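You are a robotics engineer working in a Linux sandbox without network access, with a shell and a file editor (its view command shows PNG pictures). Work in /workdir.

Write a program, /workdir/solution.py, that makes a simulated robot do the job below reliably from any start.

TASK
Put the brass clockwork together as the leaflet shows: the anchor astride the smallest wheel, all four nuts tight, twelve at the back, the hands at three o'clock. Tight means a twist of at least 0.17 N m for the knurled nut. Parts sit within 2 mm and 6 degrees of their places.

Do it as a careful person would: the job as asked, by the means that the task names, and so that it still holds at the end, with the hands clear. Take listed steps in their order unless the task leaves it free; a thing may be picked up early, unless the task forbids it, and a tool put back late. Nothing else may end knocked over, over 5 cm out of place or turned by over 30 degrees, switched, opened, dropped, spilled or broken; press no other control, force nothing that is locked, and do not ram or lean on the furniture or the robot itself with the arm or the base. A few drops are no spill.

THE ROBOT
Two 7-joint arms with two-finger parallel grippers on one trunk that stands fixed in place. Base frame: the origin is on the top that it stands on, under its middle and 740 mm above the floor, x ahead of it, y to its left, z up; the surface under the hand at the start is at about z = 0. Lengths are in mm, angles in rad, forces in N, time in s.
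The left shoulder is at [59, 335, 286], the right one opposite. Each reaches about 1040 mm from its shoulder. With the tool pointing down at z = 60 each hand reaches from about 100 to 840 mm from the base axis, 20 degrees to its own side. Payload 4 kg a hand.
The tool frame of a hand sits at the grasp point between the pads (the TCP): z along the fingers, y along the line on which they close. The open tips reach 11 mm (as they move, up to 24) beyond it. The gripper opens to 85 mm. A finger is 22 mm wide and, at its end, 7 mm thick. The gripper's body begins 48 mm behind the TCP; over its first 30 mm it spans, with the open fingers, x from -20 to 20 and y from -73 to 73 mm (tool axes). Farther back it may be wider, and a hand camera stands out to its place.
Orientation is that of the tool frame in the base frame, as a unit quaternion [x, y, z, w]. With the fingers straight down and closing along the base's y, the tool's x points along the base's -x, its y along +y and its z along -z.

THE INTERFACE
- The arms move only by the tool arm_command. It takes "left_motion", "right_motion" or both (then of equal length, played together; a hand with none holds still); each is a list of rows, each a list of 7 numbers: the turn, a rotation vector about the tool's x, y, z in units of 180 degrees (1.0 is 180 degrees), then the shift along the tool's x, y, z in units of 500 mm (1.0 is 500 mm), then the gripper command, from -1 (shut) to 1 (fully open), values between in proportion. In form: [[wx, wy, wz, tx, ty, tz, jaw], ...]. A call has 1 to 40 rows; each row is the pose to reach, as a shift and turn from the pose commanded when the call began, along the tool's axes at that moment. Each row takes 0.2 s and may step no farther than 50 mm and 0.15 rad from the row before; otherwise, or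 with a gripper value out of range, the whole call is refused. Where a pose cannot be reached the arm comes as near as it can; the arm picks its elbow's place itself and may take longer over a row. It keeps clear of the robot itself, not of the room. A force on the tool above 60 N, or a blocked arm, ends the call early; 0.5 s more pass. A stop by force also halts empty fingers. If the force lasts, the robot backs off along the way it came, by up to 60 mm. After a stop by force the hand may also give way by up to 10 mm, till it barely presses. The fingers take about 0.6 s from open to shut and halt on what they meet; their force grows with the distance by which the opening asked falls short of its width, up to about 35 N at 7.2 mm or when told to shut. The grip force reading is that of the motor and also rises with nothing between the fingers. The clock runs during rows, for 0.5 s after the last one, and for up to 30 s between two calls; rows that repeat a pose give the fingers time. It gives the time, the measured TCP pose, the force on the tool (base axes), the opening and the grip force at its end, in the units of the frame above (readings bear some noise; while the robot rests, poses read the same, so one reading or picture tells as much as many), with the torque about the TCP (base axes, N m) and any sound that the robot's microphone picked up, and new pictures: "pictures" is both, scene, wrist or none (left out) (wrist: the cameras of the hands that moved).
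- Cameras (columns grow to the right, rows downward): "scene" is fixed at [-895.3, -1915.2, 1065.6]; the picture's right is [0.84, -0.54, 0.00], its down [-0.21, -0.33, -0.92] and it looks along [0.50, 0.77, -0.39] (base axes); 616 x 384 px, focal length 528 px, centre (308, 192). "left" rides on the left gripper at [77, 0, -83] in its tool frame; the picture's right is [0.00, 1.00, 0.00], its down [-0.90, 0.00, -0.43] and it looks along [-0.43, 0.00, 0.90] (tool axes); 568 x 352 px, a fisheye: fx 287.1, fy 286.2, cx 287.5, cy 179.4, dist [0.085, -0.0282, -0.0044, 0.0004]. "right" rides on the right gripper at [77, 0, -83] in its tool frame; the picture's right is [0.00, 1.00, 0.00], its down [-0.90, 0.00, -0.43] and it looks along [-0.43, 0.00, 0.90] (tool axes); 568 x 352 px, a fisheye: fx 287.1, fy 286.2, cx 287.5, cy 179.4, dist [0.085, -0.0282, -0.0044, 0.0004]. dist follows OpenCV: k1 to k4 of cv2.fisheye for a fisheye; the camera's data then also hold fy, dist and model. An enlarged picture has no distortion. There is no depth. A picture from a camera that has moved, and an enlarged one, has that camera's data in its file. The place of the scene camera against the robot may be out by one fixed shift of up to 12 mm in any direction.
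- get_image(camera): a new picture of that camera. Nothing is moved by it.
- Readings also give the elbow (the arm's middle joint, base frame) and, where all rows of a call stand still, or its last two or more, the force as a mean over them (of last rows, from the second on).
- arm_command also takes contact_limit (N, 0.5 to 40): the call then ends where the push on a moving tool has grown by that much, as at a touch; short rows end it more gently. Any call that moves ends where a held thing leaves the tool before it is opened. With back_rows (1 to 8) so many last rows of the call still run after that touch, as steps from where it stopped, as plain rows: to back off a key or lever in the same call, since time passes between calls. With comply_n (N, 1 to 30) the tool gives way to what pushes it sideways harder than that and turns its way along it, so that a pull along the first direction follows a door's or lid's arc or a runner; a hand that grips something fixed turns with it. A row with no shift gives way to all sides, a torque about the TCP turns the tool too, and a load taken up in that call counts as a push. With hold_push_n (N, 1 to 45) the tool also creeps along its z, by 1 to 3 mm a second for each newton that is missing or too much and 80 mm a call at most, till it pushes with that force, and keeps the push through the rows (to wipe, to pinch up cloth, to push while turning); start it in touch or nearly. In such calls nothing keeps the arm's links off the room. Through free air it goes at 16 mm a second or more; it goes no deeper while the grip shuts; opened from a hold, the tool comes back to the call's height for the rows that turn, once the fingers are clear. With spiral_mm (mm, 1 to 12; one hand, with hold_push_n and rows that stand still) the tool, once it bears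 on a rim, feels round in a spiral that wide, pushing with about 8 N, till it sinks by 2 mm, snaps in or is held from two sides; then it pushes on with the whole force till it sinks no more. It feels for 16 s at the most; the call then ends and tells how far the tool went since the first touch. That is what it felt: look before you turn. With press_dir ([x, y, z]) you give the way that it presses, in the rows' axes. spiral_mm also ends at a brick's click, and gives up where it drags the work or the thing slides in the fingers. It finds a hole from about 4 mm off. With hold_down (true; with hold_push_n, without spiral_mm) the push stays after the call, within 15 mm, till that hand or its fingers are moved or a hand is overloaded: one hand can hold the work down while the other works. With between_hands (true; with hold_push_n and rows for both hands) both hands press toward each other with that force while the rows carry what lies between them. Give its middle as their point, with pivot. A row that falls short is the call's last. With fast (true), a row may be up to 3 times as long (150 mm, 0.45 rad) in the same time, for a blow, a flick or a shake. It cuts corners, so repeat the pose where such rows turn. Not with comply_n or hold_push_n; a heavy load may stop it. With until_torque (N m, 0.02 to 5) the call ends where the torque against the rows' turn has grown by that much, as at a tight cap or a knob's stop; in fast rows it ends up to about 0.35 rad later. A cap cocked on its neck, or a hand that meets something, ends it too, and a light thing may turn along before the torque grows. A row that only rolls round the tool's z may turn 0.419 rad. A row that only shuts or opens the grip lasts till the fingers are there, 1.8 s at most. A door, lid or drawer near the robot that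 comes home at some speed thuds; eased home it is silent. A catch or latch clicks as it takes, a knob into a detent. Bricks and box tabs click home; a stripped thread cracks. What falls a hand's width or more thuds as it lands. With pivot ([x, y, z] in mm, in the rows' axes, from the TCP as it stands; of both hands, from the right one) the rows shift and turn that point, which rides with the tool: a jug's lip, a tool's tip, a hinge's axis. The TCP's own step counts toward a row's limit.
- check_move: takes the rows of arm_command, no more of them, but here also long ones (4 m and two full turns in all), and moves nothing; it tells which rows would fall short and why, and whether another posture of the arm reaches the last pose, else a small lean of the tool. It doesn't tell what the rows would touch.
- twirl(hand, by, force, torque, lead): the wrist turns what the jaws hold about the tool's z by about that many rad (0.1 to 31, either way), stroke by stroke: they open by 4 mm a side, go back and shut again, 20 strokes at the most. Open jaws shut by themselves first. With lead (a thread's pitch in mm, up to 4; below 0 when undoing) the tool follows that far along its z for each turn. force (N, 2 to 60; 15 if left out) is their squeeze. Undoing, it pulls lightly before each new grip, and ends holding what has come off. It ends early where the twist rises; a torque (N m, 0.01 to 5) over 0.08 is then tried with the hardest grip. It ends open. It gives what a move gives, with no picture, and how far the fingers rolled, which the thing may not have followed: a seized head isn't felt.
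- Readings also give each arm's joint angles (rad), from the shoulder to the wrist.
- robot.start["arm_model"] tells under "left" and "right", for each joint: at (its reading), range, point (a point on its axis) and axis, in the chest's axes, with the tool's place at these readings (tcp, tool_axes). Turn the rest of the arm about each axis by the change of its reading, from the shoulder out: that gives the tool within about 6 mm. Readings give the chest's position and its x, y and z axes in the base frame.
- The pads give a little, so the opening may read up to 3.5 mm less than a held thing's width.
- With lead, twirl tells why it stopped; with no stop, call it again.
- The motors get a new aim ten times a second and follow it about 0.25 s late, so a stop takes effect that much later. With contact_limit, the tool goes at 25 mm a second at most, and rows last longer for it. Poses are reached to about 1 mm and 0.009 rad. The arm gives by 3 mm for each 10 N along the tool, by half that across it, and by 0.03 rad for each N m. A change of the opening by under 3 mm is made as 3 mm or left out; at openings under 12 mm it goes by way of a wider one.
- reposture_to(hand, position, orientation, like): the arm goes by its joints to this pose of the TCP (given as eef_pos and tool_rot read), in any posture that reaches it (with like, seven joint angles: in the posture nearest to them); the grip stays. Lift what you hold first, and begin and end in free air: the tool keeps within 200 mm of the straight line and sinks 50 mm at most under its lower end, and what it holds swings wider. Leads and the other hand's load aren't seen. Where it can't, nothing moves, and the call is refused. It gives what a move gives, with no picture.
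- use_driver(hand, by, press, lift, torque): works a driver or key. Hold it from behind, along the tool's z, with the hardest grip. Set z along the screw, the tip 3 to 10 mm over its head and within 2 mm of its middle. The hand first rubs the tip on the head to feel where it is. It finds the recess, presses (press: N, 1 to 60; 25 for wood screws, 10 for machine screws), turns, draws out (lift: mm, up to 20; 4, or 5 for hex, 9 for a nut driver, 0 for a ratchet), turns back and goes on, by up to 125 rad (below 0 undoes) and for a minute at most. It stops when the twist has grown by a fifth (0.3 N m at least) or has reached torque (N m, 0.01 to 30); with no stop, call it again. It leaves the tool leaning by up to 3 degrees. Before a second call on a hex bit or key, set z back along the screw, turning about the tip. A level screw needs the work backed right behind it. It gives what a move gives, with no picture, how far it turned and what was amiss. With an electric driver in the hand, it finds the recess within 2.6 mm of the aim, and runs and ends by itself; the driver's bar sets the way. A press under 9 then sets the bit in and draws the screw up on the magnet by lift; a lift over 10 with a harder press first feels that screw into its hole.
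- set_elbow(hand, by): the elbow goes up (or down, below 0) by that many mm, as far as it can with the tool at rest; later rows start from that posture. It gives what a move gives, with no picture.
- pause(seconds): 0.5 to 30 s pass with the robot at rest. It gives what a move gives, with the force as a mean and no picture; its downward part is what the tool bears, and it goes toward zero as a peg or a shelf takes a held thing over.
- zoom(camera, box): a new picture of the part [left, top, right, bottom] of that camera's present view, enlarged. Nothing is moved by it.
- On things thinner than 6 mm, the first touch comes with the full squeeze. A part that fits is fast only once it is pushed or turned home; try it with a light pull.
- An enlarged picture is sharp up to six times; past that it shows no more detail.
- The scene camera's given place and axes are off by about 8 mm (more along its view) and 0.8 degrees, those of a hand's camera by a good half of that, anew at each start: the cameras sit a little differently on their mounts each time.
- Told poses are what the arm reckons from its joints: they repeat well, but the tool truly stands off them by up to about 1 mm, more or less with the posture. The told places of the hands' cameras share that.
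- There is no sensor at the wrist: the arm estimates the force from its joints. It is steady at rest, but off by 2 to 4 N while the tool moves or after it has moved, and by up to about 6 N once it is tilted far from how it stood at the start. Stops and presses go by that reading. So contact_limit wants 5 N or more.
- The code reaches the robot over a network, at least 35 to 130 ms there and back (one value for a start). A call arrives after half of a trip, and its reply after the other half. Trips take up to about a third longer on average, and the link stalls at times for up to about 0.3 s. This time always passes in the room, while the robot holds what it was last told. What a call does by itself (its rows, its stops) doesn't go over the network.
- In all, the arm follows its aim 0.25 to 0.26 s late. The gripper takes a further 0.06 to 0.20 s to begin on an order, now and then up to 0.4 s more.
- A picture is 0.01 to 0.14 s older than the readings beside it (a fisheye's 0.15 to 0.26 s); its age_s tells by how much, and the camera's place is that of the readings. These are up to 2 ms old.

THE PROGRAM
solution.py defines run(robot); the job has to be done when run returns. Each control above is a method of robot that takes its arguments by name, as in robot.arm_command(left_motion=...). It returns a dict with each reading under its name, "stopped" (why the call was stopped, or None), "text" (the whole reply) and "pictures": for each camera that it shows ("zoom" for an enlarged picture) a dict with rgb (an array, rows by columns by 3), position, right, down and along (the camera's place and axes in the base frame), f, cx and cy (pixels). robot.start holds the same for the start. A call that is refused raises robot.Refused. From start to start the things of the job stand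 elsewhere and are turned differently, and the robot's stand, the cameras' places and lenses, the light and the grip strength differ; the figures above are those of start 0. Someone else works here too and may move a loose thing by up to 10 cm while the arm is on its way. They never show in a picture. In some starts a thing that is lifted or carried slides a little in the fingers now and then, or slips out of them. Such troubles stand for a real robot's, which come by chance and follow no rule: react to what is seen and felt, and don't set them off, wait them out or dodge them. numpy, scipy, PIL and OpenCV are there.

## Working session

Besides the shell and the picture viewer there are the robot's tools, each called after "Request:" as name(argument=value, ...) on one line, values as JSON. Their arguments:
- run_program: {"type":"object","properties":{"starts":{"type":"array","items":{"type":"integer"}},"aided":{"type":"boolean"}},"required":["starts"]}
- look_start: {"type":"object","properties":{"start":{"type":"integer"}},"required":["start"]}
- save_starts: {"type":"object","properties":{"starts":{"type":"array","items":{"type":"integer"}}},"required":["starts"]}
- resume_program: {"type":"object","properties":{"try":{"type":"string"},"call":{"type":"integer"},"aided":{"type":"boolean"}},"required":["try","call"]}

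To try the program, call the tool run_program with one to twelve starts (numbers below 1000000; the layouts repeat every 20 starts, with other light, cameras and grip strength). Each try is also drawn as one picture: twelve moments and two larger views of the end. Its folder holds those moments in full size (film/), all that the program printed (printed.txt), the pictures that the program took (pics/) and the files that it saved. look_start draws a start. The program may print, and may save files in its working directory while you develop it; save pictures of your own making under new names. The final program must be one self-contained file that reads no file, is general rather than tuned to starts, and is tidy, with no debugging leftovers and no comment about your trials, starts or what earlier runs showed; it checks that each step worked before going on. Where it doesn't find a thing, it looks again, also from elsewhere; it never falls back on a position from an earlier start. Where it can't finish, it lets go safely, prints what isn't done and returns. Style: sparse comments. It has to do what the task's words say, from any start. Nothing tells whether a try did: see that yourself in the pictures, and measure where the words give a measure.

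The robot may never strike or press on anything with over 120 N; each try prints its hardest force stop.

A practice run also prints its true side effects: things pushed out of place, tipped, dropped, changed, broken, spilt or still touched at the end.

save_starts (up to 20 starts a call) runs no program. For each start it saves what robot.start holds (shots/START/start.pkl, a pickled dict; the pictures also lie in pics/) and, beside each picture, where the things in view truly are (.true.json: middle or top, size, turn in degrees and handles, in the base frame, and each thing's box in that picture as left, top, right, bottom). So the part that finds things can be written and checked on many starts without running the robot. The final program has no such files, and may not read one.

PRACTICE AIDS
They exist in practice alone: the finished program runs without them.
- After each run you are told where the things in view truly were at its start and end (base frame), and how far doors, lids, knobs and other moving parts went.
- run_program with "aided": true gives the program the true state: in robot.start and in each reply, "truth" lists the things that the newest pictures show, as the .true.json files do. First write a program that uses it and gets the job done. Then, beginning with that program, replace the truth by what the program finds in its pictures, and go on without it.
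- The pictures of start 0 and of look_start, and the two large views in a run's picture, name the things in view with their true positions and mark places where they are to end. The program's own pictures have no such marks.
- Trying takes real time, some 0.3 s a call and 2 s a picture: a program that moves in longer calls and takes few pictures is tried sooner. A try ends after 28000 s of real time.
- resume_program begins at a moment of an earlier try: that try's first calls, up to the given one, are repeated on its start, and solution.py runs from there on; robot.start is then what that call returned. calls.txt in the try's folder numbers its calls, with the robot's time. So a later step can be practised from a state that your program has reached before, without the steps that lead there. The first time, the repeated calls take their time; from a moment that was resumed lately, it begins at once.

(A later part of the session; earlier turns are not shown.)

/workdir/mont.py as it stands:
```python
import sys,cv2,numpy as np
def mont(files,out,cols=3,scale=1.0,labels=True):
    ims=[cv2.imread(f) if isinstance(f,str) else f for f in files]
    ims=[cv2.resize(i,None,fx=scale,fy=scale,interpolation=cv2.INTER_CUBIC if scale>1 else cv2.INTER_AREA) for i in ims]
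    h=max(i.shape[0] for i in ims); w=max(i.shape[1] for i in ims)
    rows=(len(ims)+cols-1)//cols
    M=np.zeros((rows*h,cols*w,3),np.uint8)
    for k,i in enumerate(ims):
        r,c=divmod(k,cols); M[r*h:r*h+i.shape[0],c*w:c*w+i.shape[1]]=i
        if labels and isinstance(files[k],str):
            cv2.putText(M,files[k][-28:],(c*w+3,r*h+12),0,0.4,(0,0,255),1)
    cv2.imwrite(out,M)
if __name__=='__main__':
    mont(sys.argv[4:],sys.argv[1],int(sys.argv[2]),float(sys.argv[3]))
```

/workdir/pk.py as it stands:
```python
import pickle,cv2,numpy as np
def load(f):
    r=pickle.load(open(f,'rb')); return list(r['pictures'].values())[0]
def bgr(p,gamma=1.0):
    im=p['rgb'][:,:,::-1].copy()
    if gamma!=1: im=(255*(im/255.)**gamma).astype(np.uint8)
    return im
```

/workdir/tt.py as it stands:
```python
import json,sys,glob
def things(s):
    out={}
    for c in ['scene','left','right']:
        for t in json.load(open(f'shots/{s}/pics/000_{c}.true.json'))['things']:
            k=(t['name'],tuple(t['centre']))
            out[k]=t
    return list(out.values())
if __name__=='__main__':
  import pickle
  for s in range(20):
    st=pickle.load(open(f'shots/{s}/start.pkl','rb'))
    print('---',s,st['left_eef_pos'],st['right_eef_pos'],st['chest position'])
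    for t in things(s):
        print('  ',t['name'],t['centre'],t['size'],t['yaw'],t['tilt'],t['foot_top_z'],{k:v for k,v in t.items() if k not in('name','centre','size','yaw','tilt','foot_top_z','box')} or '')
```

View /workdir/v/a.png

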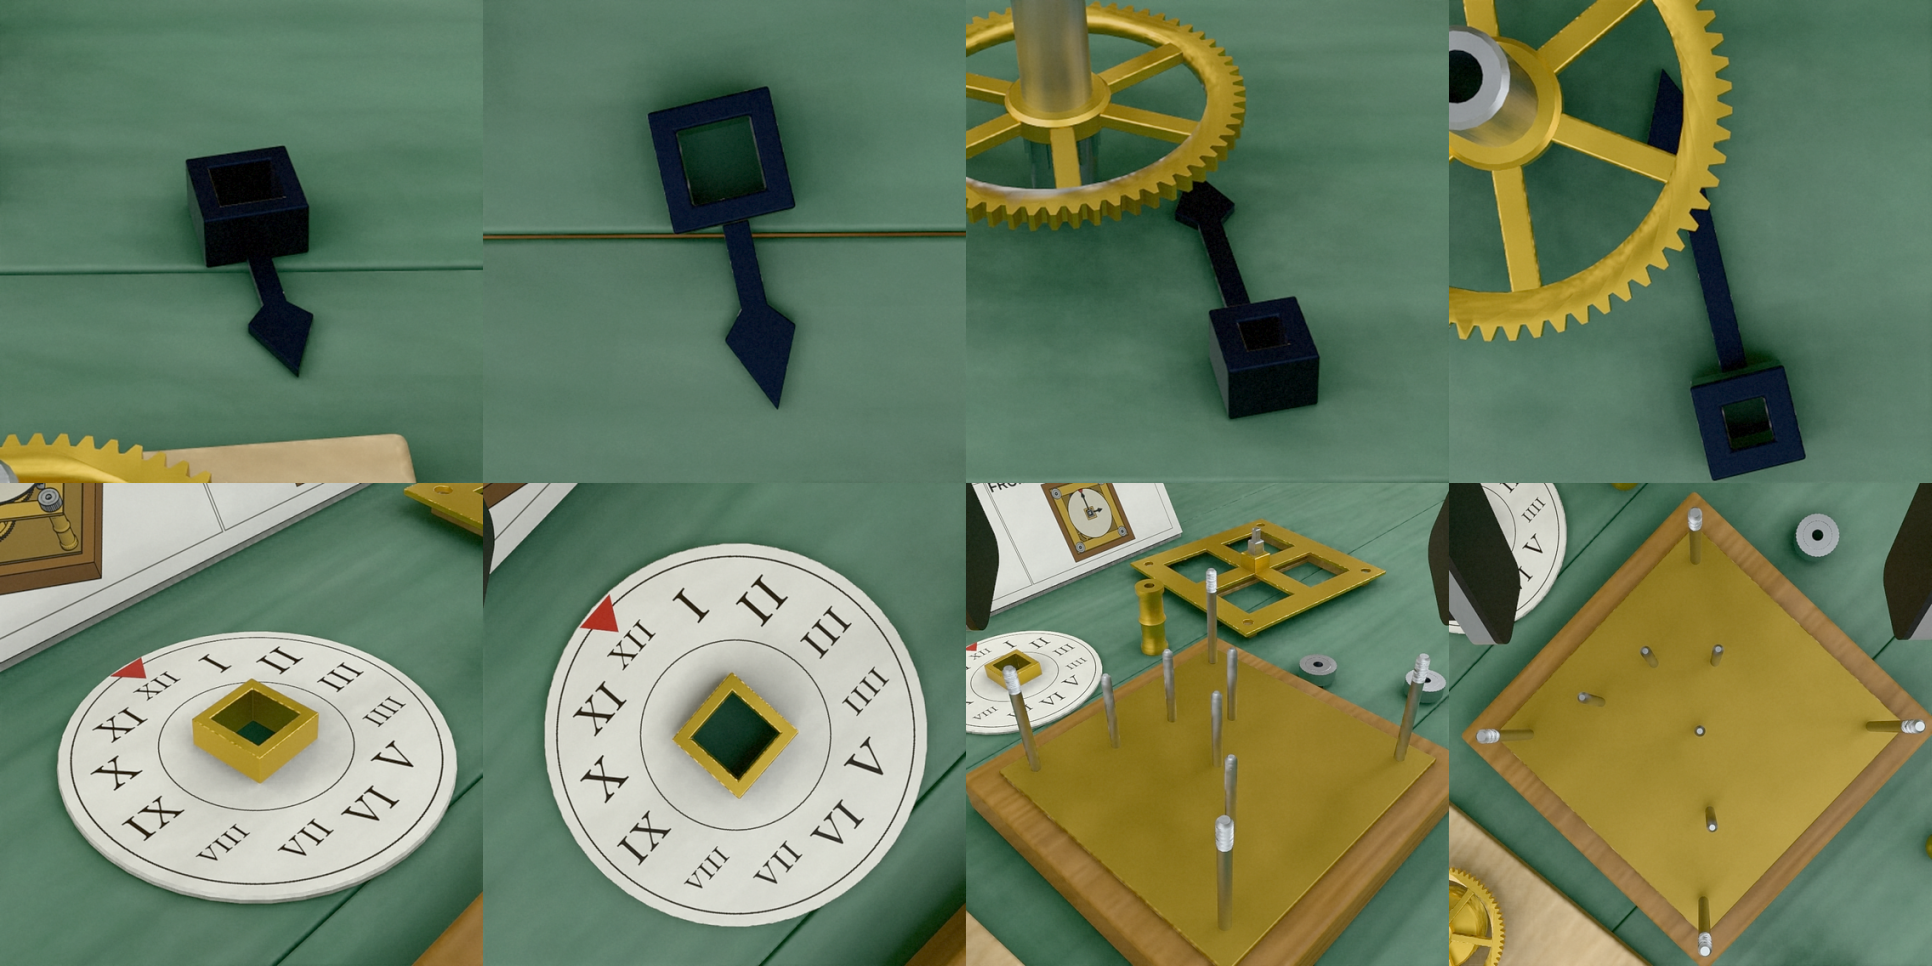

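View /workdir/v/b.png

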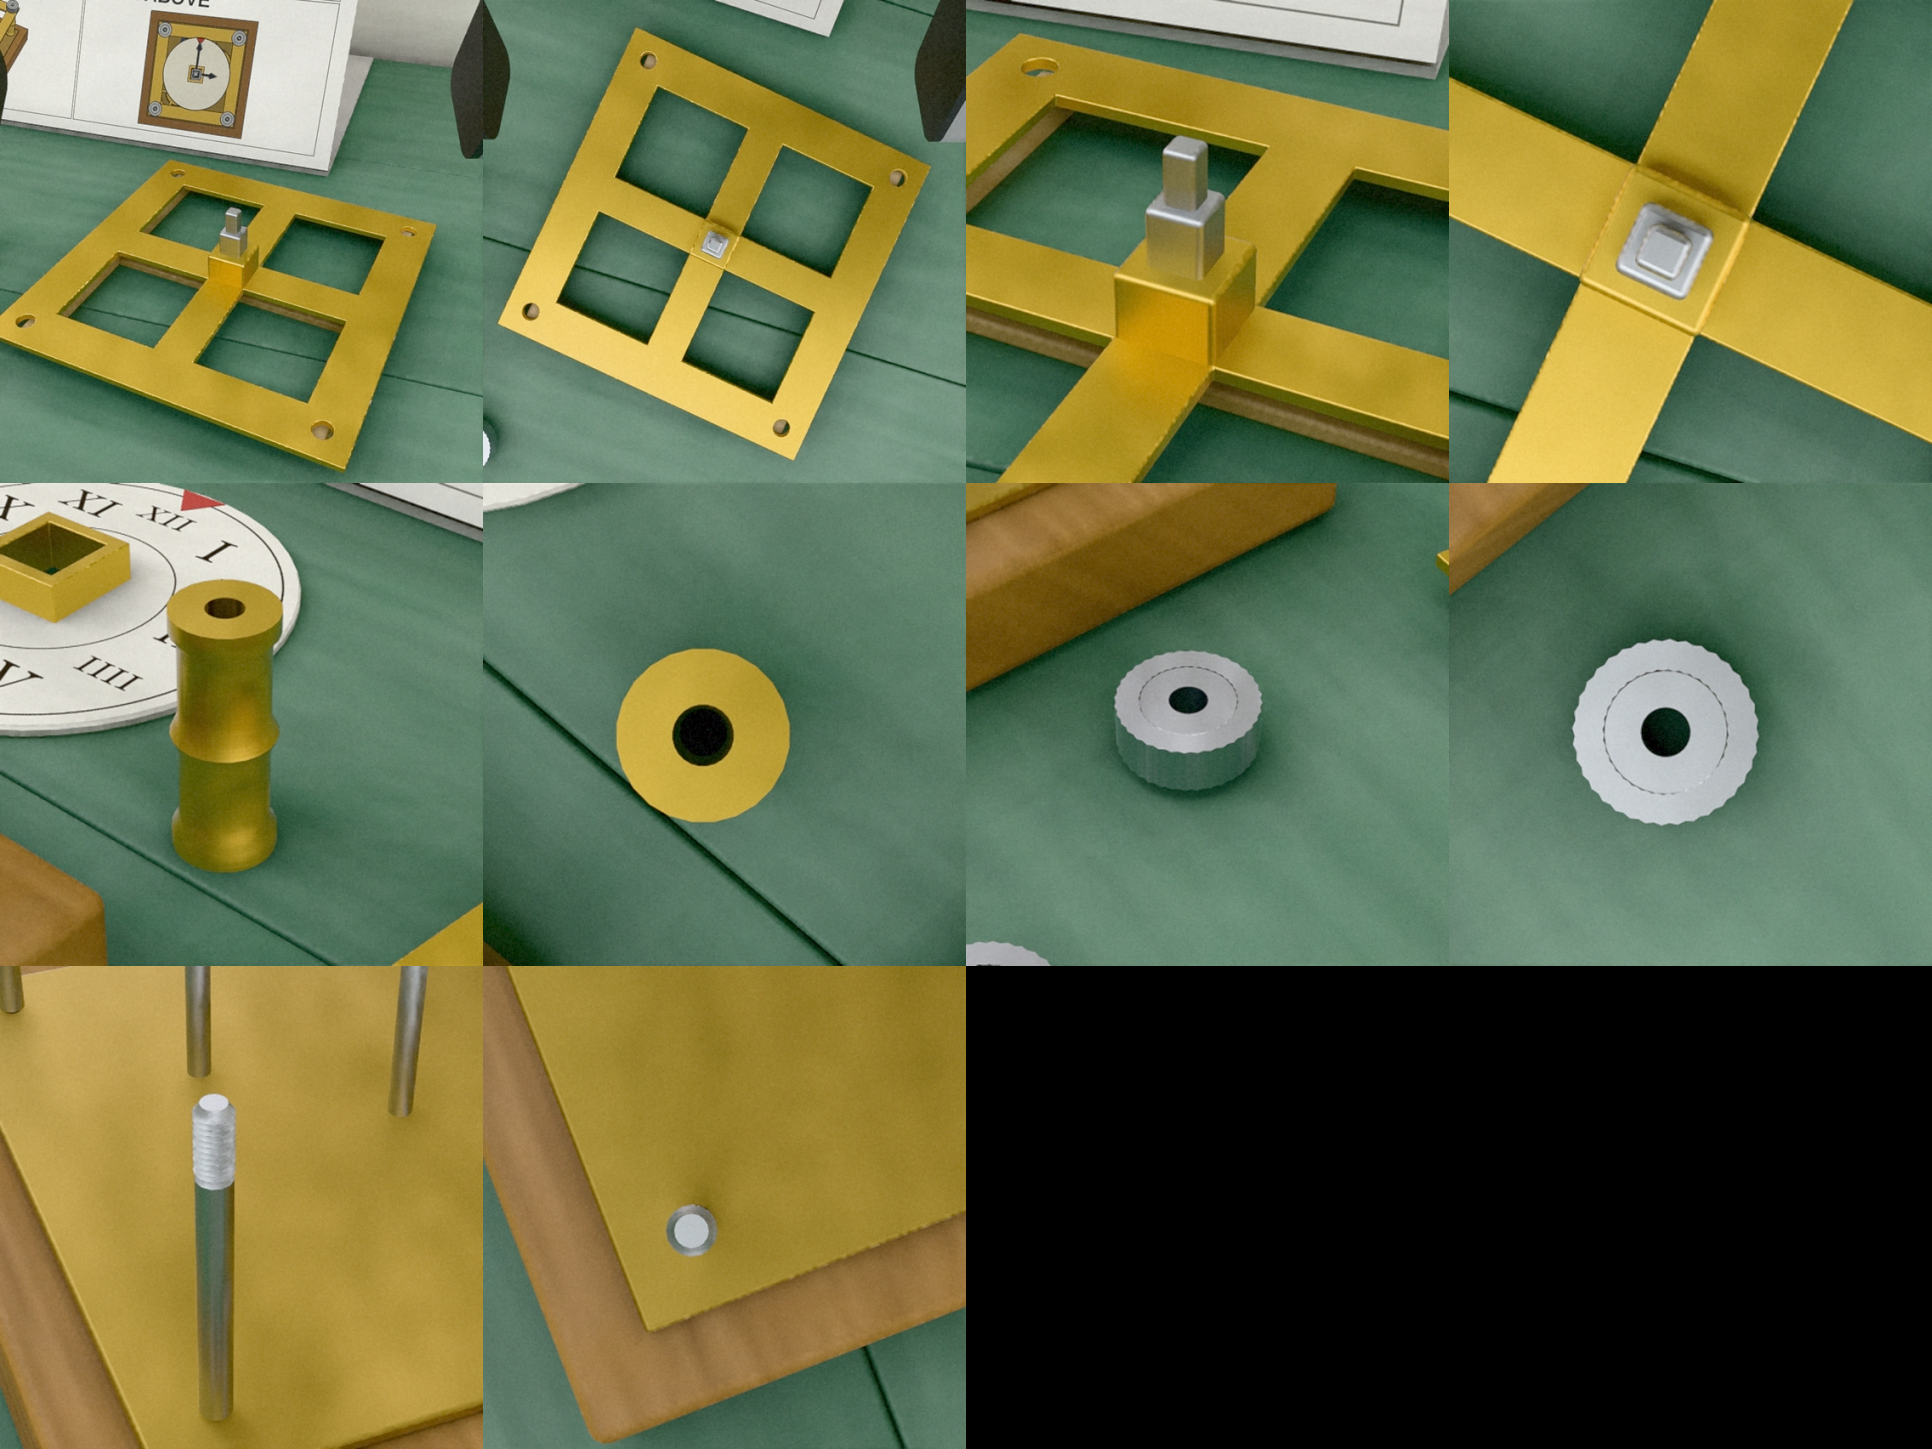

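```bash
cd /workdir
python3 -c "
import pickle,glob,numpy as np
from scipy.spatial.transform import Rotation as Rot
np.set_printoptions(precision=2,suppress=True,linewidth=200)
for f in sorted(glob.glob('runs/005_start3/*.pkl'))[:12]:
    r=pickle.load(open(f,'rb')); p=r['pictures']['zoom']
    if f.endswith('anchor_45.pkl'): print(r.keys(), r['text'])
for s in range(8):
  r=pickle.load(open(f'shots/{s}/start.pkl','rb'))
  for h in ('left','right'):
    p=r['pictures'][h]; R=Rot.from_quat(r[h+'_tool_rot']).as_matrix()
    print(s,h,R.T@(p['position']-r[h+'_eef_pos']),R.T@p['along']*1000,R.T@p['right']*1000,p['f'],p['fy'],p['cx'],p['cy'],p['dist']*1000,p['rgb'].shape)
"; cat runs/005_start3/calls.txt | head -8
```

```text
dict_keys(['stopped', 'text', '5.57 times; it has an f, cx and cy of its own', 'pictures']) 5.57 times; it has an f, cx and cy of its own
0 left [ 77.    -0.45 -82.8 ] [-430.1    -0.66  902.7 ] [  -0.6 1000.     0.4] 287.1 286.2 287.5 179.4 [ 85.  -28.2  -4.4   0.4] (352, 568, 3)
0 right [ 76.04   0.86 -82.35] [-429.19   -1.01  903.16] [   1.  1000.     1.6] 287.1 286.2 287.5 179.4 [ 85.  -28.2  -4.4   0.4] (352, 568, 3)
1 left [ 77.67  -0.4  -82.74] [-430.51    0.8   902.54] [   1.8 1000.     0. ] 287.1 286.2 287.5 179.4 [ 85.  -28.2  -4.4   0.4] (352, 568, 3)
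1 right [ 75.64  -0.8  -82.45] [-429.09    0.5   903.26] [   1.6 1000.     0.2] 287.1 286.2 287.5 179.4 [ 85.  -28.2  -4.4   0.4] (352, 568, 3)
2 left [ 76.5   -0.67 -82.8 ] [-431.5   -0.3  902. ] [  -1.1 1000.    -0.1] 287.1 286.2 287.5 179.4 [ 85.  -28.2  -4.4   0.4] (352, 568, 3)
2 right [ 76.21   1.19 -82.26] [-430.19   -1.06  902.8 ] [  -0.49 1000.      0.9 ] 287.1 286.2 287.5 179.4 [ 85.  -28.2  -4.4   0.4] (352, 568, 3)
3 left [ 77.4   0.2 -83. ] [-430.4   -0.2  902.7] [  -0.7 1000.    -0.1] 287.1 286.2 287.5 179.4 [ 85.  -28.2  -4.4   0.4] (352, 568, 3)
3 right [ 76.33   0.02 -82.4 ] [-431.22   -0.18  902.29] [  -0.3  1000.02    0.11] 287.1 286.2 287.5 179.4 [ 85.  -28.2  -4.4   0.4] (352, 568, 3)
4 left [ 76.13   0.09 -82.95] [-431.1    -0.06  902.27] [  -1.5 1000.    -0.7] 287.1 286.2 287.5 179.4 [ 85.  -28.2  -4.4   0.4] (352, 568, 3)
4 right [ 77.9    0.74 -82.2 ] [-432.4     0.06  901.7 ] [   0.  1000.    -0.1] 287.1 286.2 287.5 179.4 [ 85.  -28.2  -4.4   0.4] (352, 568, 3)
5 left [ 76.5   0.  -83. ] [-430.6    0.3  902.5] [  -0.6 1000.    -0.7] 287.1 286.2 287.5 179.4 [ 85.  -28.2  -4.4   0.4] (352, 568, 3)
5 right [ 77.13   0.3  -82.65] [-429.59    1.1   902.96] [  -0.6 1000.    -1.5] 287.1 286.2 287.5 179.4 [ 85.  -28.2  -4.4   0.4] (352, 568, 3)
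6 left [ 76.53  -0.3  -82.65] [-428.89   -0.8   903.36] [   0.6 1000.     1.2] 287.1 286.2 287.5 179.4 [ 85.  -28.2  -4.4   0.4] (352, 568, 3)
6 right [ 77.3   1.2 -82.1] [-429.4   -0.9  903.1] [   0.6 1000.     1.3] 287.1 286.2 287.5 179.4 [ 85.  -28.2  -4.4   0.4] (352, 568, 3)
7 left [ 77.43   0.3  -83.06] [-428.89    1.2   903.36] [   0.4 1000.    -1.1] 287.1 286.2 287.5 179.4 [ 85.  -28.2  -4.4   0.4] (352, 568, 3)
7 right [ 76.9  -0.9 -82.1] [-429.6    0.1  903.1] [   0.1 1000.    -0.1] 287.1 286.2 287.5 179.4 [ 85.  -28.2  -4.4   0.4] (352, 568, 3)
1 2.7 s arm_command
2 4.6 s arm_command
3 4.7 s zoom
4 6.5 s arm_command
5 6.6 s zoom
6 9.0 s arm_command
7 9.1 s zoom
8 12.2 s arm_command
```

```bash
cd /workdir; cat > lib1.py <<'E'
import numpy as np, cv2, pickle, time
from scipy.spatial.transform import Rotation as Rot
DOWN=np.array([[-1.,0,0],[0,1,0],[0,0,-1]])
def Rz(a): return Rot.from_rotvec([0,0,a]).as_matrix()
def Ry(a): return Rot.from_rotvec([0,a,0]).as_matrix()
def Rx(a): return Rot.from_rotvec([a,0,0]).as_matrix()
def wrap(a): return (a+np.pi)%(2*np.pi)-np.pi
BASE={'left':np.array([60.,330]),'right':np.array([60.,-330])}
CAM=np.array([77.,0,-83])
def project(p,P):
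    P=np.atleast_2d(np.array(P,float))-p['position']
    x,y,z=P@p['right'],P@p['down'],P@p['along']
    if 'dist' in p:
        r=np.hypot(x,y)+1e-12; th=np.arctan2(r,z); k=p['dist']
        td=th*(1+k[0]*th**2+k[1]*th**4+k[2]*th**6+k[3]*th**8)
        return np.c_[p['cx']+p['f']*td*x/r,p['cy']+p['fy']*td*y/r]
    return np.c_[p['cx']+p['f']*x/z,p['cy']+p['f']*y/z]
def campose(target,dist,az,el,off=0.0):
    d=np.array([np.cos(az)*np.cos(el),np.sin(az)*np.cos(el),-np.sin(el)])
    c=np.array(target,float)-dist*d
    tilt=(np.pi/2-el)-0.4446+off
    R=Rz(az)@Ry(-tilt)@DOWN
    return c-R@CAM,R
class X:
    def __init__(s,robot):
        s.r=robot; s.st=robot.start; s.jaw={'left':1.,'right':1.}; s.n=0
    def pose(s,h):
        return np.array(s.st[h+'_eef_pos'],float),Rot.from_quat(s.st[h+'_tool_rot']).as_matrix()
    def rows(s,h,poses):
        p0,R0=s.pose(h)
        return [list(Rot.from_matrix(R0.T@R).as_rotvec()/np.pi)+list(R0.T@(p-p0)/500)+[s.jaw[h]] for p,R in poses]
    def go(s,h,p=None,R=None,jaw=None,step=45,hold=0,**kw):
        p0,R0=s.pose(h)
        p=p0 if p is None else np.array(p,float); R=R0 if R is None else R
        if jaw is not None: s.jaw[h]=jaw
        w=Rot.from_matrix(R0.T@R).as_rotvec(); t=R0.T@(p-p0)
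        n=int(max(1,np.ceil(np.linalg.norm(t)/step),np.ceil(np.linalg.norm(w)/0.14)))
        rows=[list(w*k/n/np.pi)+list(t*k/n/500)+[s.jaw[h]] for k in range(1,n+1)]
        rows+= [rows[-1]]*hold
        kw.setdefault('pictures','none')
        s.st=s.r.arm_command(**{h+'_motion':rows},**kw)
        return s.st
    def cyl(s,h,p,R,psi=None):
        d=p[:2]-BASE[h]; az=np.arctan2(d[1],d[0])
        z=R[:,2]; ax=np.cross([0,0,-1],z); n=np.linalg.norm(ax)
        tv=ax/n*np.arctan2(n,-z[2]) if n>1e-9 else ax
        R1=Rot.from_rotvec(-tv).as_matrix()@R
        yaw=np.arctan2(R1[1,0],R1[0,0]); ps=wrap(yaw-az)
        if psi is not None: ps=psi+wrap(ps-psi)
        return np.r_[az,np.hypot(*d),p[2],ps,(Rz(-az)@tv)[:2]]
    def uncyl(s,h,c):
        p=np.r_[BASE[h]+c[1]*np.array([np.cos(c[0]),np.sin(c[0])]),c[2]]
        R=Rz(c[0])@Rot.from_rotvec([c[4],c[5],0]).as_matrix()@Rz(c[3]+np.pi)@DOWN
        return p,R
    def travel(s,h,p,R,hold=2):
        p0,R0=s.pose(h)
        a=s.cyl(h,p0,R0,psi=-s.st[h+'_joint angles'][6]); b=s.cyl(h,np.array(p,float),R)
        n=1
        while True:
            P=[s.uncyl(h,a+(b-a)*k/n) for k in range(n+1)]
            if all(np.linalg.norm(P[k+1][0]-P[k][0])<45 and Rot.from_matrix(P[k][1].T@P[k+1][1]).magnitude()<0.14 for k in range(n)): break
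            n+=1
        P=P[1:]+[P[-1]]*hold
        while P:
            s.st=s.r.arm_command(**{h+'_motion':s.rows(h,P[:20])},pictures='none'); P=P[20:]
        return s.st
    def save(s,name,r):
        pickle.dump({'state':{k:v for k,v in s.st.items() if k!='pictures'},'pictures':r['pictures']},open(name+'.pkl','wb'))
    def img(s,h,name=None):
        r=s.r.get_image(camera=h); p=r['pictures'][h]
        if name: s.save(name,r)
        return p
    def zoom(s,h,box,name=None):
        r=s.r.zoom(camera=h,box=box); p=r['pictures']['zoom']
        if name: s.save(name,r)
        return p
    def zoomat(x,h,P,rad,name=None,cam=None):
        p0,R=x.pose(h)
        c=p0+R@CAM
        cam=dict(position=c,right=R@[0,1,0],down=R@[-.9027,0,-.4301],along=R@[-.4301,0,.9027],f=287.1,fy=286.2,cx=287.5,cy=179.4,dist=[0.085,-0.0282,-0.0044,0.0004])
        uv=project(cam,P)[0]; r=max(47,287*rad/np.linalg.norm(np.array(P)-c))
        return x.zoom(h,[float(max(0,uv[0]-r)),float(max(0,uv[1]-r)),float(min(568,uv[0]+r)),float(min(352,uv[1]+r))],name)
E
cat lib1.py > solution.py; cat >> solution.py <<'E'
def run(robot):
    x=X(robot)
    np.set_printoptions(precision=2,suppress=True,linewidth=200)
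    t0=time.time()
    for k in range(4):
        r=robot.pause(seconds=0.5); print(r['left_eef_pos'],r['left_tool_rot'],r['left_joint angles'])
    print('pause',time.time()-t0); t0=time.time()
    for k,box in enumerate(([0,0,568,352],[0,0,284,352],[108,0,460,352],[0,0,100,100])):
        r=robot.zoom(camera='left',box=box); p=r['pictures']['zoom']; x.save(f'z{k}',r)
        print(box,p['f'],p['cx'],p['cy'],p['rgb'].shape,p['position'],p['along']*1000,r['text'])
    print('zoom',time.time()-t0); t0=time.time()
    print(robot.check_move(left_motion=[[0,0,0,-0.5,0,0.3,1],[0,0,0.5,-1.2,0,0.3,1]]))
    print('check',time.time()-t0); t0=time.time()
    for h,sg in (('left',1),('right',-1)):
        o='right' if h=='left' else 'left'
        x.travel(o,*x.uncyl(o,[-sg*0.6,300,350,0,0,0]))
        k=0
        for el,d in ((90,300),(62,280),(50,260)):
          for psi in (-130,-65,0,65,130):
            az=np.arctan2(-330*sg,260)+np.radians(psi)+np.pi
            p,R=campose([320,0,50],d,az,np.radians(el))
            t0=time.time(); s0=x.st['time']
            r=x.travel(h,p,R)
            t1=time.time()
            q=x.zoomat(h,[320,0,50],130,f'b_{h}_{k}'); k+=1
            pp,RR=x.pose(h)
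            print(h,el,psi,pp-p,np.array(r[h+'_joint angles']),RR.T@(q['position']-pp),round(r['time']-s0,1),round(t1-t0,1),round(time.time()-t1,1))
E
```

```text
(no output)
```

Request:
run_program(starts=[3])

```text
start 3: the program crashed; ended at 7 s after 11 calls; force stops 0; side effects: none; picture: runs/006_start3/film.png
truly, at the start (base frame, mm): movement block middle [320.0, 0.0, 46.0], turned -90.0 degrees; great wheel middle [348.0, 183.0, 33.0], turned -85.0 degrees; centre wheel middle [512.0, 250.0, 25.0], turned 129.0 degrees; third wheel middle [159.0, 65.0, 25.0], turned 35.0 degrees; escape wheel middle [247.0, 242.0, 33.0], turned -85.0 degrees; anchor middle [187.0, 417.0, 25.0], turned 113.0 degrees; pillar middle [221.0, -157.0, 26.0], turned -142.0 degrees; pillar middle [166.0, -50.0, 26.0], turned 8.0 degrees; pillar middle [459.0, -80.0, 26.0], turned 168.0 degrees; pillar middle [285.0, -284.0, 26.0], turned 44.0 degrees; front plate middle [477.0, -214.0, 27.0], turned -98.0 degrees; clock face middle [503.0, 11.0, 7.0], turned -88.0 degrees; hour hand middle [442.0, 154.0, 5.0], turned 102.0 degrees; minute hand middle [490.0, 221.0, 5.0], turned -77.0 degrees; knurled nut middle [348.0, -129.0, 6.0], turned 99.0 degrees; knurled nut middle [287.0, -160.0, 6.0], turned 139.0 degrees
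truly, at the end (base frame, mm): movement block middle [320.0, 0.0, 46.0], turned -90.0 degrees; great wheel middle [348.0, 183.0, 33.0], turned -85.0 degrees; centre wheel middle [512.0, 250.0, 25.0], turned 129.0 degrees; third wheel middle [159.0, 65.0, 25.0], turned 35.0 degrees; escape wheel middle [247.0, 242.0, 33.0], turned -85.0 degrees; anchor middle [187.0, 417.0, 25.0], turned 113.0 degrees; pillar middle [221.0, -157.0, 26.0], turned -142.0 degrees; pillar middle [166.0, -50.0, 26.0], turned 8.0 degrees; pillar middle [459.0, -80.0, 26.0], turned 168.0 degrees; pillar middle [285.0, -284.0, 26.0], turned 44.0 degrees; front plate middle [477.0, -214.0, 27.0], turned -98.0 degrees; clock face middle [503.0, 11.0, 7.0], turned -88.0 degrees; hour hand middle [442.0, 154.0, 5.0], turned 102.0 degrees; minute hand middle [490.0, 221.0, 5.0], turned -77.0 degrees; knurled nut middle [348.0, -129.0, 6.0], turned 99.0 degrees; knurled nut middle [287.0, -160.0, 6.0], turned 139.0 degrees
[410.8, 206.6, 290.7] [0.0, 1.0, 0.0, 0.0] [-0.106, 0.216, -0.539, 1.703, 0.115, 1.253, 2.683]
[410.9, 206.6, 290.7] [0.0, 1.0, 0.0, 0.0] [-0.106, 0.216, -0.539, 1.703, 0.115, 1.253, 2.683]
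[410.9, 206.6, 290.7] [0.0, 1.0, 0.0, 0.0] [-0.106, 0.216, -0.539, 1.703, 0.115, 1.253, 2.683]
[410.9, 206.6, 290.7] [0.0, 1.0, 0.0, 0.0] [-0.106, 0.216, -0.539, 1.703, 0.115, 1.253, 2.683]
pause 2.433363437652588
[0, 0, 568, 352] 149.5 320.3 320.3 (568, 568, 3) [333.5 206.8 373.7] [ 430.4   -0.2 -902.6] 0.52 times; it has an f, cx and cy of its own
[0, 0, 284, 352] 178.6 382.9 382.9 (568, 568, 3) [333.5 206.8 373.7] [ 430.4   -0.2 -902.6] 0.62 times; it has an f, cx and cy of its own
[108, 0, 460, 352] 363.2 291.1 291.0 (568, 568, 3) [333.5 206.8 373.7] [ 430.4   -0.2 -902.6] 1.27 times; it has an f, cx and cy of its own
[0, 0, 100, 100] 311.4 667.6 667.6 (568, 568, 3) [333.5 206.8 373.7] [ 430.4   -0.2 -902.6] 1.08 times; it has an f, cx and cy of its own
zoom 3.100923538208008
{'stopped': None, 'text': 'left hand would fall short: row 2 (row 2: joint 7 at its end (1 is at the shoulder); short by 270.0 mm and 1.204 rad; no clear posture reaches the last pose from here)', 'left hand would fall short': 'row 2 (row 2: joint 7 at its end (1 is at the shoulder); short by 270.0 mm and 1.204 rad; no clear posture reaches the last pose from here)', 'pictures': {}}
check 0.25879883766174316
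Traceback (most recent call last):
  File "solution.py", line 98, in run
    x.travel(o,*x.uncyl(o,[-sg*0.6,300,350,0,0,0]))
    ~~~~~~~~^^^^^^^^^^^^^^^^^^^^^^^^^^^^^^^^^^^^^^^
  File "solution.py", line 65, in travel
    s.st=s.r.arm_command(**{h+'_motion':s.rows(h,P[:20])},pictures='none'); P=P[20:]
         ~~~~~~~~~~~~~~~^^^^^^^^^^^^^^^^^^^^^^^^^^^^^^^^^^^^^^^^^^^^^^^^^^
Refused: row 1 steps farther than a row can; nothing moved
```

```bash
cd /workdir; sed -i "s/psi=-s.st\[h+'_joint angles'\]\[6\]/psi=(-1 if h=='left' else 1)*s.st[h+'_joint angles'][6]/" lib1.py solution.py; python3 - <<'E'
s=open('solution.py').read()
a=s.index("    t0=time.time()\n    for k in range(4)"); b=s.index("    for h,sg in")
open('solution.py','w').write(s[:a]+s[b:])
E
python3 -c "
from pk import *
from mont import mont
mont([bgr(load(f'runs/006_start3/z{k}.pkl')) for k in range(4)],'v/a.png',4,0.6)
"
```

```text
(no output)
```

Request:
run_program(starts=[3])

```text
start 3: the program ran to its end; ended at 118 s after 67 calls; force stops 0; side effects: none; picture: runs/007_start3/film.png
truly, at the start (base frame, mm): movement block middle [320.0, 0.0, 46.0], turned -90.0 degrees; great wheel middle [348.0, 183.0, 33.0], turned -85.0 degrees; centre wheel middle [512.0, 250.0, 25.0], turned 129.0 degrees; third wheel middle [159.0, 65.0, 25.0], turned 35.0 degrees; escape wheel middle [247.0, 242.0, 33.0], turned -85.0 degrees; anchor middle [187.0, 417.0, 25.0], turned 113.0 degrees; pillar middle [221.0, -157.0, 26.0], turned -142.0 degrees; pillar middle [166.0, -50.0, 26.0], turned 8.0 degrees; pillar middle [459.0, -80.0, 26.0], turned 168.0 degrees; pillar middle [285.0, -284.0, 26.0], turned 44.0 degrees; front plate middle [477.0, -214.0, 27.0], turned -98.0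 degrees; clock face middle [503.0, 11.0, 7.0], turned -88.0 degrees; hour hand middle [442.0, 154.0, 5.0], turned 102.0 degrees; minute hand middle [490.0, 221.0, 5.0], turned -77.0 degrees; knurled nut middle [348.0, -129.0, 6.0], turned 99.0 degrees; knurled nut middle [287.0, -160.0, 6.0], turned 139.0 degrees
truly, at the end (base frame, mm): movement block middle [320.0, 0.0, 46.0], turned -90.0 degrees; great wheel middle [348.0, 183.0, 33.0], turned -85.0 degrees; centre wheel middle [512.0, 250.0, 25.0], turned 129.0 degrees; third wheel middle [159.0, 65.0, 25.0], turned 35.0 degrees; escape wheel middle [247.0, 242.0, 33.0], turned -85.0 degrees; anchor middle [187.0, 417.0, 25.0], turned 113.0 degrees; pillar middle [221.0, -157.0, 26.0], turned -142.0 degrees; pillar middle [166.0, -50.0, 26.0], turned 8.0 degrees; pillar middle [459.0, -80.0, 26.0], turned 168.0 degrees; pillar middle [285.0, -284.0, 26.0], turned 44.0 degrees; front plate middle [477.0, -214.0, 27.0], turned -98.0 degrees; clock face middle [503.0, 11.0, 7.0], turned -88.0 degrees; hour hand middle [442.0, 154.0, 5.0], turned 102.0 degrees; minute hand middle [490.0, 221.0, 5.0], turned -77.0 degrees; knurled nut middle [348.0, -129.0, 6.0], turned 99.0 degrees; knurled nut middle [287.0, -160.0, 6.0], turned 139.0 degrees
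 -0.36  1.5   0.18  1.2  -0.16] [ 76.85   0.33 -82.69] 2.8 1.5 0.7
left 62 65 [0.58 0.25 0.2 ] [ 0.7   0.42 -0.1   1.62  0.    1.12 -1.02] [ 76.25  -0.1  -82.61] 2.8 1.4 0.8
left 62 130 [0.03 0.   0.  ] [ 0.89  0.27  0.14  1.85 -0.08  1.   -2.08] [ 76.52  -0.49 -82.86] 2.8 1.4 0.7
left 50 -130 [1.33 0.39 0.66] [ 0.64  0.35 -0.76  2.01  0.62  0.91  1.42] [ 77.53  -0.52 -82.84] 8.2 4.5 0.7
left 50 -65 [-0.48 -0.62 -0.34] [ 0.91  0.62 -0.45  1.49  0.44  1.31  0.57] [ 76.83   0.4  -82.84] 2.8 1.6 0.8
left 50 0 [-0.42  0.47  0.06] [ 0.79  0.73 -0.21  1.22  0.12  1.45 -0.1 ] [ 76.96   0.4  -82.69] 2.8 1.6 0.7
left 50 65 [ 0.14  0.57 -0.34] [ 0.62  0.57  0.    1.51 -0.2   1.24 -0.78] [ 76.6    0.66 -82.68] 2.8 1.5 0.8
left 50 130 [ 0.87 -0.26  0.06] [ 0.73  0.26  0.21  2.03 -0.41  0.82 -1.62] [ 76.69  -0.14 -82.9 ] 2.8 1.5 0.6
right 90 -130 [1.8  0.29 0.95] [ 0.98  0.65 -0.29  1.27  0.39  1.64 -2.66] [ 77.24  -0.78 -81.88] 4.2 2.5 0.7
right 90 -65 [-0.38  0.06  0.05] [ 0.9   0.33 -0.54  1.84  0.68  1.15 -1.98] [ 77.49   0.06 -82.12] 2.8 1.6 0.8
right 90 0 [ 0.43 -0.24  0.55] [-0.29  0.07 -1.22  2.17  0.16  0.5  -0.14] [ 77.02   0.4  -82.31] 3.1 1.8 0.7
right 90 65 [ 0.47  0.49 -0.55] [-0.37  0.75 -1.46  1.83  0.42  1.    0.89] [ 76.07   0.55 -82.8 ] 2.7 1.6 0.9
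right 90 130 [-0.2  -0.24 -0.05] [ 0.11  1.07 -1.47  1.26  0.62  1.74  1.76] [ 76.1   -0.3  -82.89] 2.8 1.7 0.7
right 62 -130 [0.53 0.2  0.2 ] [ 0.53  0.3  -0.31  1.83  0.06  1.   -2.22] [ 77.05  -0.67 -82.37] 8.2 5.0 0.7
right 62 -65 [ 0.08 -0.05 -0.4 ] [ 0.4   0.48 -0.56  1.61  0.23  1.14 -1.23] [ 77.38  -0.07 -82.44] 2.8 1.6 0.8
right 62 0 [-0.08 -0.26 -0.3 ] [ 0.42  0.63 -0.81  1.49  0.46  1.27 -0.39] [ 77.13   0.61 -82.68] 3.0 1.7 0.7
right 62 65 [-0.09  0.08  0.5 ] [ 0.38  0.67 -1.11  1.6   0.64  1.3   0.44] [ 76.42   0.68 -82.45] 2.8 1.5 0.8
right 62 130 [ 0.54  0.27 -0.4 ] [ 0.15  0.75 -1.48  1.82  0.82  1.33  1.32] [ 76.19  -0.42 -82.66] 2.8 1.5 0.7
right 50 -130 [ 0.07 -0.14  0.56] [ 0.19  0.29 -0.46  2.02 -0.15  0.76 -1.88] [ 77.54  -0.71 -82.44] 8.2 4.5 0.7
right 50 -65 [-0.36  0.33 -0.94] [ 0.25  0.67 -0.64  1.49  0.18  1.23 -1.11] [ 77.8    0.13 -82.61] 2.8 1.4 0.8
right 50 0 [ 0.48 -0.37  0.16] [ 0.53  0.86 -0.81  1.2   0.5   1.55 -0.38] [ 77.51   0.86 -82.4 ] 2.8 1.5 0.7
right 50 65 [ 0.32 -0.08 -0.04] [ 0.62  0.81 -1.04  1.49  0.79  1.5   0.28] [ 76.43   0.62 -82.22] 2.8 1.6 0.7
right 50 130 [-0.87 -0.09  0.36] [ 0.34  0.71 -1.43  1.99  1.01  1.3   1.  ] [ 76.05  -0.11 -82.42] 2.8 1.5 0.8
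```

View /workdir/v/a.png

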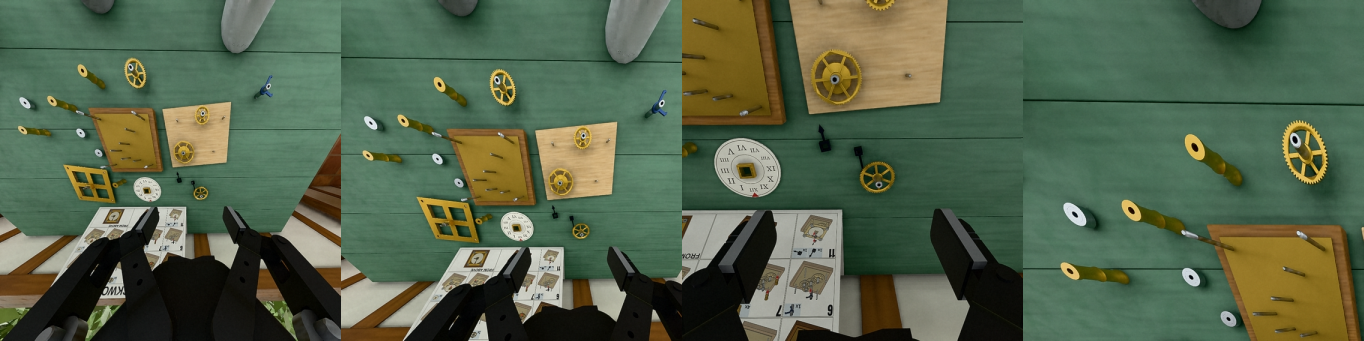

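```bash
cd /workdir; python3 -c "
import pickle,glob,numpy as np
from scipy.spatial.transform import Rotation as Rot
np.set_printoptions(precision=2,suppress=True,linewidth=200)
a=np.arctan2(.4303,.9027)
M=np.array([[0,1,0],[-np.cos(a),0,-np.sin(a)],[-np.sin(a),0,np.cos(a)]]).T
for h in ('left','right'):
 for k in range(15):
    r=pickle.load(open(f'runs/007_start3/b_{h}_{k}.pkl','rb')); p=r['pictures']['zoom']; s=r['state']
    R=Rot.from_quat(s[h+'_tool_rot']).as_matrix(); C=np.c_[p['right'],p['down'],p['along']]
    R2=C@M.T
    d=p['position']-s[h+'_eef_pos']-R2@[77,0,-82.7]
    print(h,k,d,Rot.from_matrix(R2@R.T).as_rotvec()*1000,np.linalg.norm(p['position']-s[h+'_eef_pos']).round(2),np.array(s[h+'_joint angles']))
"; python3 -c "
from pk import *
from mont import mont
mont([bgr(load(f'runs/007_start3/b_left_{k}.pkl')) for k in (0,2,4,6,8,10,12,13)],'v/a.png',4,0.7)
"
```

```text
left 0 [ 0.05 -0.15 -0.31] [ 0.99 -1.25 -0.52] 112.69 [ 0.35  0.7  -0.59  1.27  0.04  1.56  2.28]
left 1 [-0.28 -0.03 -0.11] [ 1.58  0.56 -0.48] 112.94 [ 0.13  0.32 -0.46  1.85 -0.37  0.99  1.67]
left 2 [-0.34  0.26  0.08] [ 0.09 -0.08 -2.12] 112.95 [ 0.51  0.01 -0.39  2.19 -0.    0.5   0.01]
left 3 [-0.55 -0.3   0.04] [ 1.97 -0.01  0.95] 112.85 [ 1.28  0.28 -0.04  1.85  0.53  1.06 -1.82]
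left 4 [-0.11 -0.65  0.08] [ 0.13  0.26 -1.83] 112.87 [ 1.24  0.62  0.18  1.29  0.17  1.57 -2.46]
left 5 [-0.36 -0.33  0.07] [ 0.11  0.48 -0.89] 113.3 [ 0.3   0.45 -1.01  1.82  0.48  1.1   1.68]
left 6 [-0.53 -0.27 -0.  ] [1.48 0.02 0.96] 113.34 [ 0.6   0.51 -0.65  1.61  0.36  1.18  0.7 ]
left 7 [-0.17  0.01 -0.05] [ 0.42 -1.37 -1.15] 112.89 [ 0.67  0.52 -0.36  1.5   0.18  1.2  -0.16]
left 8 [-0.76 -0.02 -0.09] [ 0.38 -0.16 -0.27] 112.42 [ 0.7   0.42 -0.1   1.62  0.    1.12 -1.02]
left 9 [-0.68 -0.37  0.18] [-0.05  0.76 -0.53] 112.79 [ 0.89  0.27  0.14  1.85 -0.08  1.   -2.08]
left 10 [-0.51 -0.23  0.09] [ 2.21 -0.93  1.39] 113.47 [ 0.64  0.35 -0.76  2.01  0.62  0.91  1.42]
left 11 [-0.27  0.35  0.27] [ 1.45  0.73 -0.82] 112.99 [ 0.91  0.62 -0.45  1.49  0.44  1.31  0.57]
left 12 [-0.27 -0.07  0.13] [ 1.78 -0.15 -0.74] 112.96 [ 0.79  0.73 -0.21  1.22  0.12  1.45 -0.1 ]
left 13 [-0.31 -0.67  0.17] [1.29 1.29 0.12] 112.71 [ 0.62  0.57  0.    1.51 -0.2   1.24 -0.78]
left 14 [-0.29 -0.11  0.14] [ 1.49  0.11 -0.94] 112.93 [ 0.73  0.26  0.21  2.03 -0.41  0.82 -1.62]
right 0 [ 0.81 -0.33 -0.62] [ 0.59  0.72 -0.34] 112.56 [ 0.98  0.65 -0.29  1.27  0.39  1.64 -2.66]
right 1 [ 0.53 -0.22 -0.28] [-0.28  1.2  -0.91] 112.9 [ 0.9   0.33 -0.54  1.84  0.68  1.15 -1.98]
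right 2 [ 0.46 -0.13 -0.34] [-0.42 -0.61 -1.02] 112.73 [-0.29  0.07 -1.22  2.17  0.16  0.5  -0.14]
right 3 [ 0.9  -0.56 -0.3 ] [-0.42  0.37  1.9 ] 112.44 [-0.37  0.75 -1.46  1.83  0.42  1.    0.89]
right 4 [ 1.   -0.34 -0.19] [-0.25 -0.94 -1.07] 112.52 [ 0.11  1.07 -1.47  1.26  0.62  1.74  1.76]
right 5 [ 0.59  0.24 -0.19] [1.73 0.42 0.47] 112.79 [ 0.53  0.3  -0.31  1.83  0.06  1.   -2.22]
right 6 [ 0.39 -0.1  -0.31] [-0.23 -0.35  0.71] 113.07 [ 0.4   0.48 -0.56  1.61  0.23  1.14 -1.23]
right 7 [ 0.6  -0.13 -0.16] [2.3  0.18 0.89] 113.07 [ 0.42  0.63 -0.81  1.49  0.46  1.27 -0.39]
right 8 [ 0.86 -0.18 -0.27] [ 1.3  -1.45 -1.73] 112.42 [ 0.38  0.67 -1.11  1.6   0.64  1.3   0.44]
right 9 [ 0.76 -0.36 -0.07] [ 1.4   0.87 -0.96] 112.41 [ 0.15  0.75 -1.48  1.82  0.82  1.33  1.32]
right 10 [ 0.84 -0.21 -0.28] [ 1.58 -1.37  0.25] 113.18 [ 0.19  0.29 -0.46  2.02 -0.15  0.76 -1.88]
right 11 [ 0.68 -0.32 -0.27] [-0.64  0.4  -0.22] 113.48 [ 0.25  0.67 -0.64  1.49  0.18  1.23 -1.11]
right 12 [ 0.82 -0.15 -0.37] [-0.38  0.35 -1.26] 113.13 [ 0.53  0.86 -0.81  1.2   0.5   1.55 -0.38]
right 13 [ 0.73 -0.35 -0.35] [-0.22  1.31 -0.56] 112.26 [ 0.62  0.81 -1.04  1.49  0.79  1.5   0.28]
right 14 [ 0.97 -0.17 -0.09] [-0.34  0.51 -0.6 ] 112.14 [ 0.34  0.71 -1.43  1.99  1.01  1.3   1.  ]
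```

View /workdir/v/a.png

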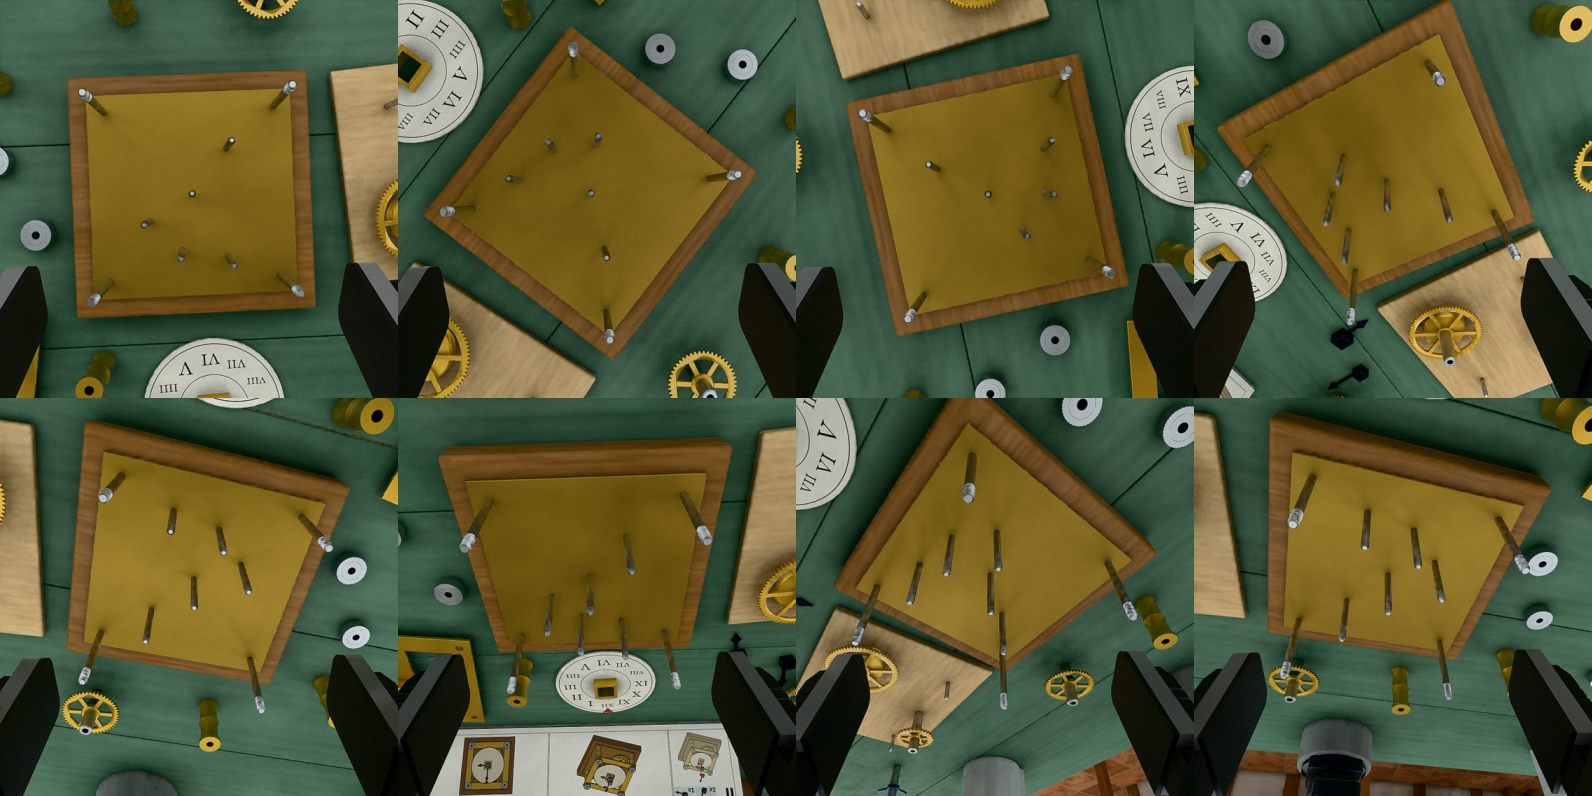

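```bash
cd /workdir; cat > rect.py <<'E'
import numpy as np,cv2
from pk import *
from lib1 import project
def rect(p,O,ex,ey,xr,yr,s=4,grid=10,gamma=0.8):
    xs=np.arange(xr[0],xr[1],1/s); ys=np.arange(yr[1],yr[0],-1/s)
    X,Y=np.meshgrid(xs,ys); P=np.array(O,float)+X.reshape(-1,1)*np.array(ex)+Y.reshape(-1,1)*np.array(ey)
    uv=project(p,P).astype(np.float32)
    im=cv2.remap(bgr(p,gamma),uv[:,0].reshape(X.shape),uv[:,1].reshape(X.shape),cv2.INTER_CUBIC)
    o=im.copy()
    for g in np.arange(np.ceil(xr[0]/grid)*grid,xr[1],grid):
        u=int(round((g-xr[0])*s)); cv2.line(o,(u,0),(u,im.shape[0]),(0,0,255),1); cv2.putText(im,'%g'%g,(u+1,10),0,0.33,(255,255,255),1)
    for g in np.arange(np.ceil(yr[0]/grid)*grid,yr[1],grid):
        v=int(round((yr[1]-g)*s)); cv2.line(o,(0,v),(im.shape[1],v),(0,0,255),1); cv2.putText(im,'%g'%g,(0,v-1),0,0.33,(255,255,255),1)
    return cv2.addWeighted(im,0.75,o,0.25,0)
E
python3 -c "
from rect import *
from mont import mont
D='runs/007_start3/'
ims=[rect(load(D+f'b_left_{k}.pkl'),[320,0,z],[0,-1,0],[1,0,0],(-105,105),(-105,105),4) for k,z in ((0,25),(0,70))]
mont(ims,'v/a.png',2,1)
"
```

```text
(no output)
```

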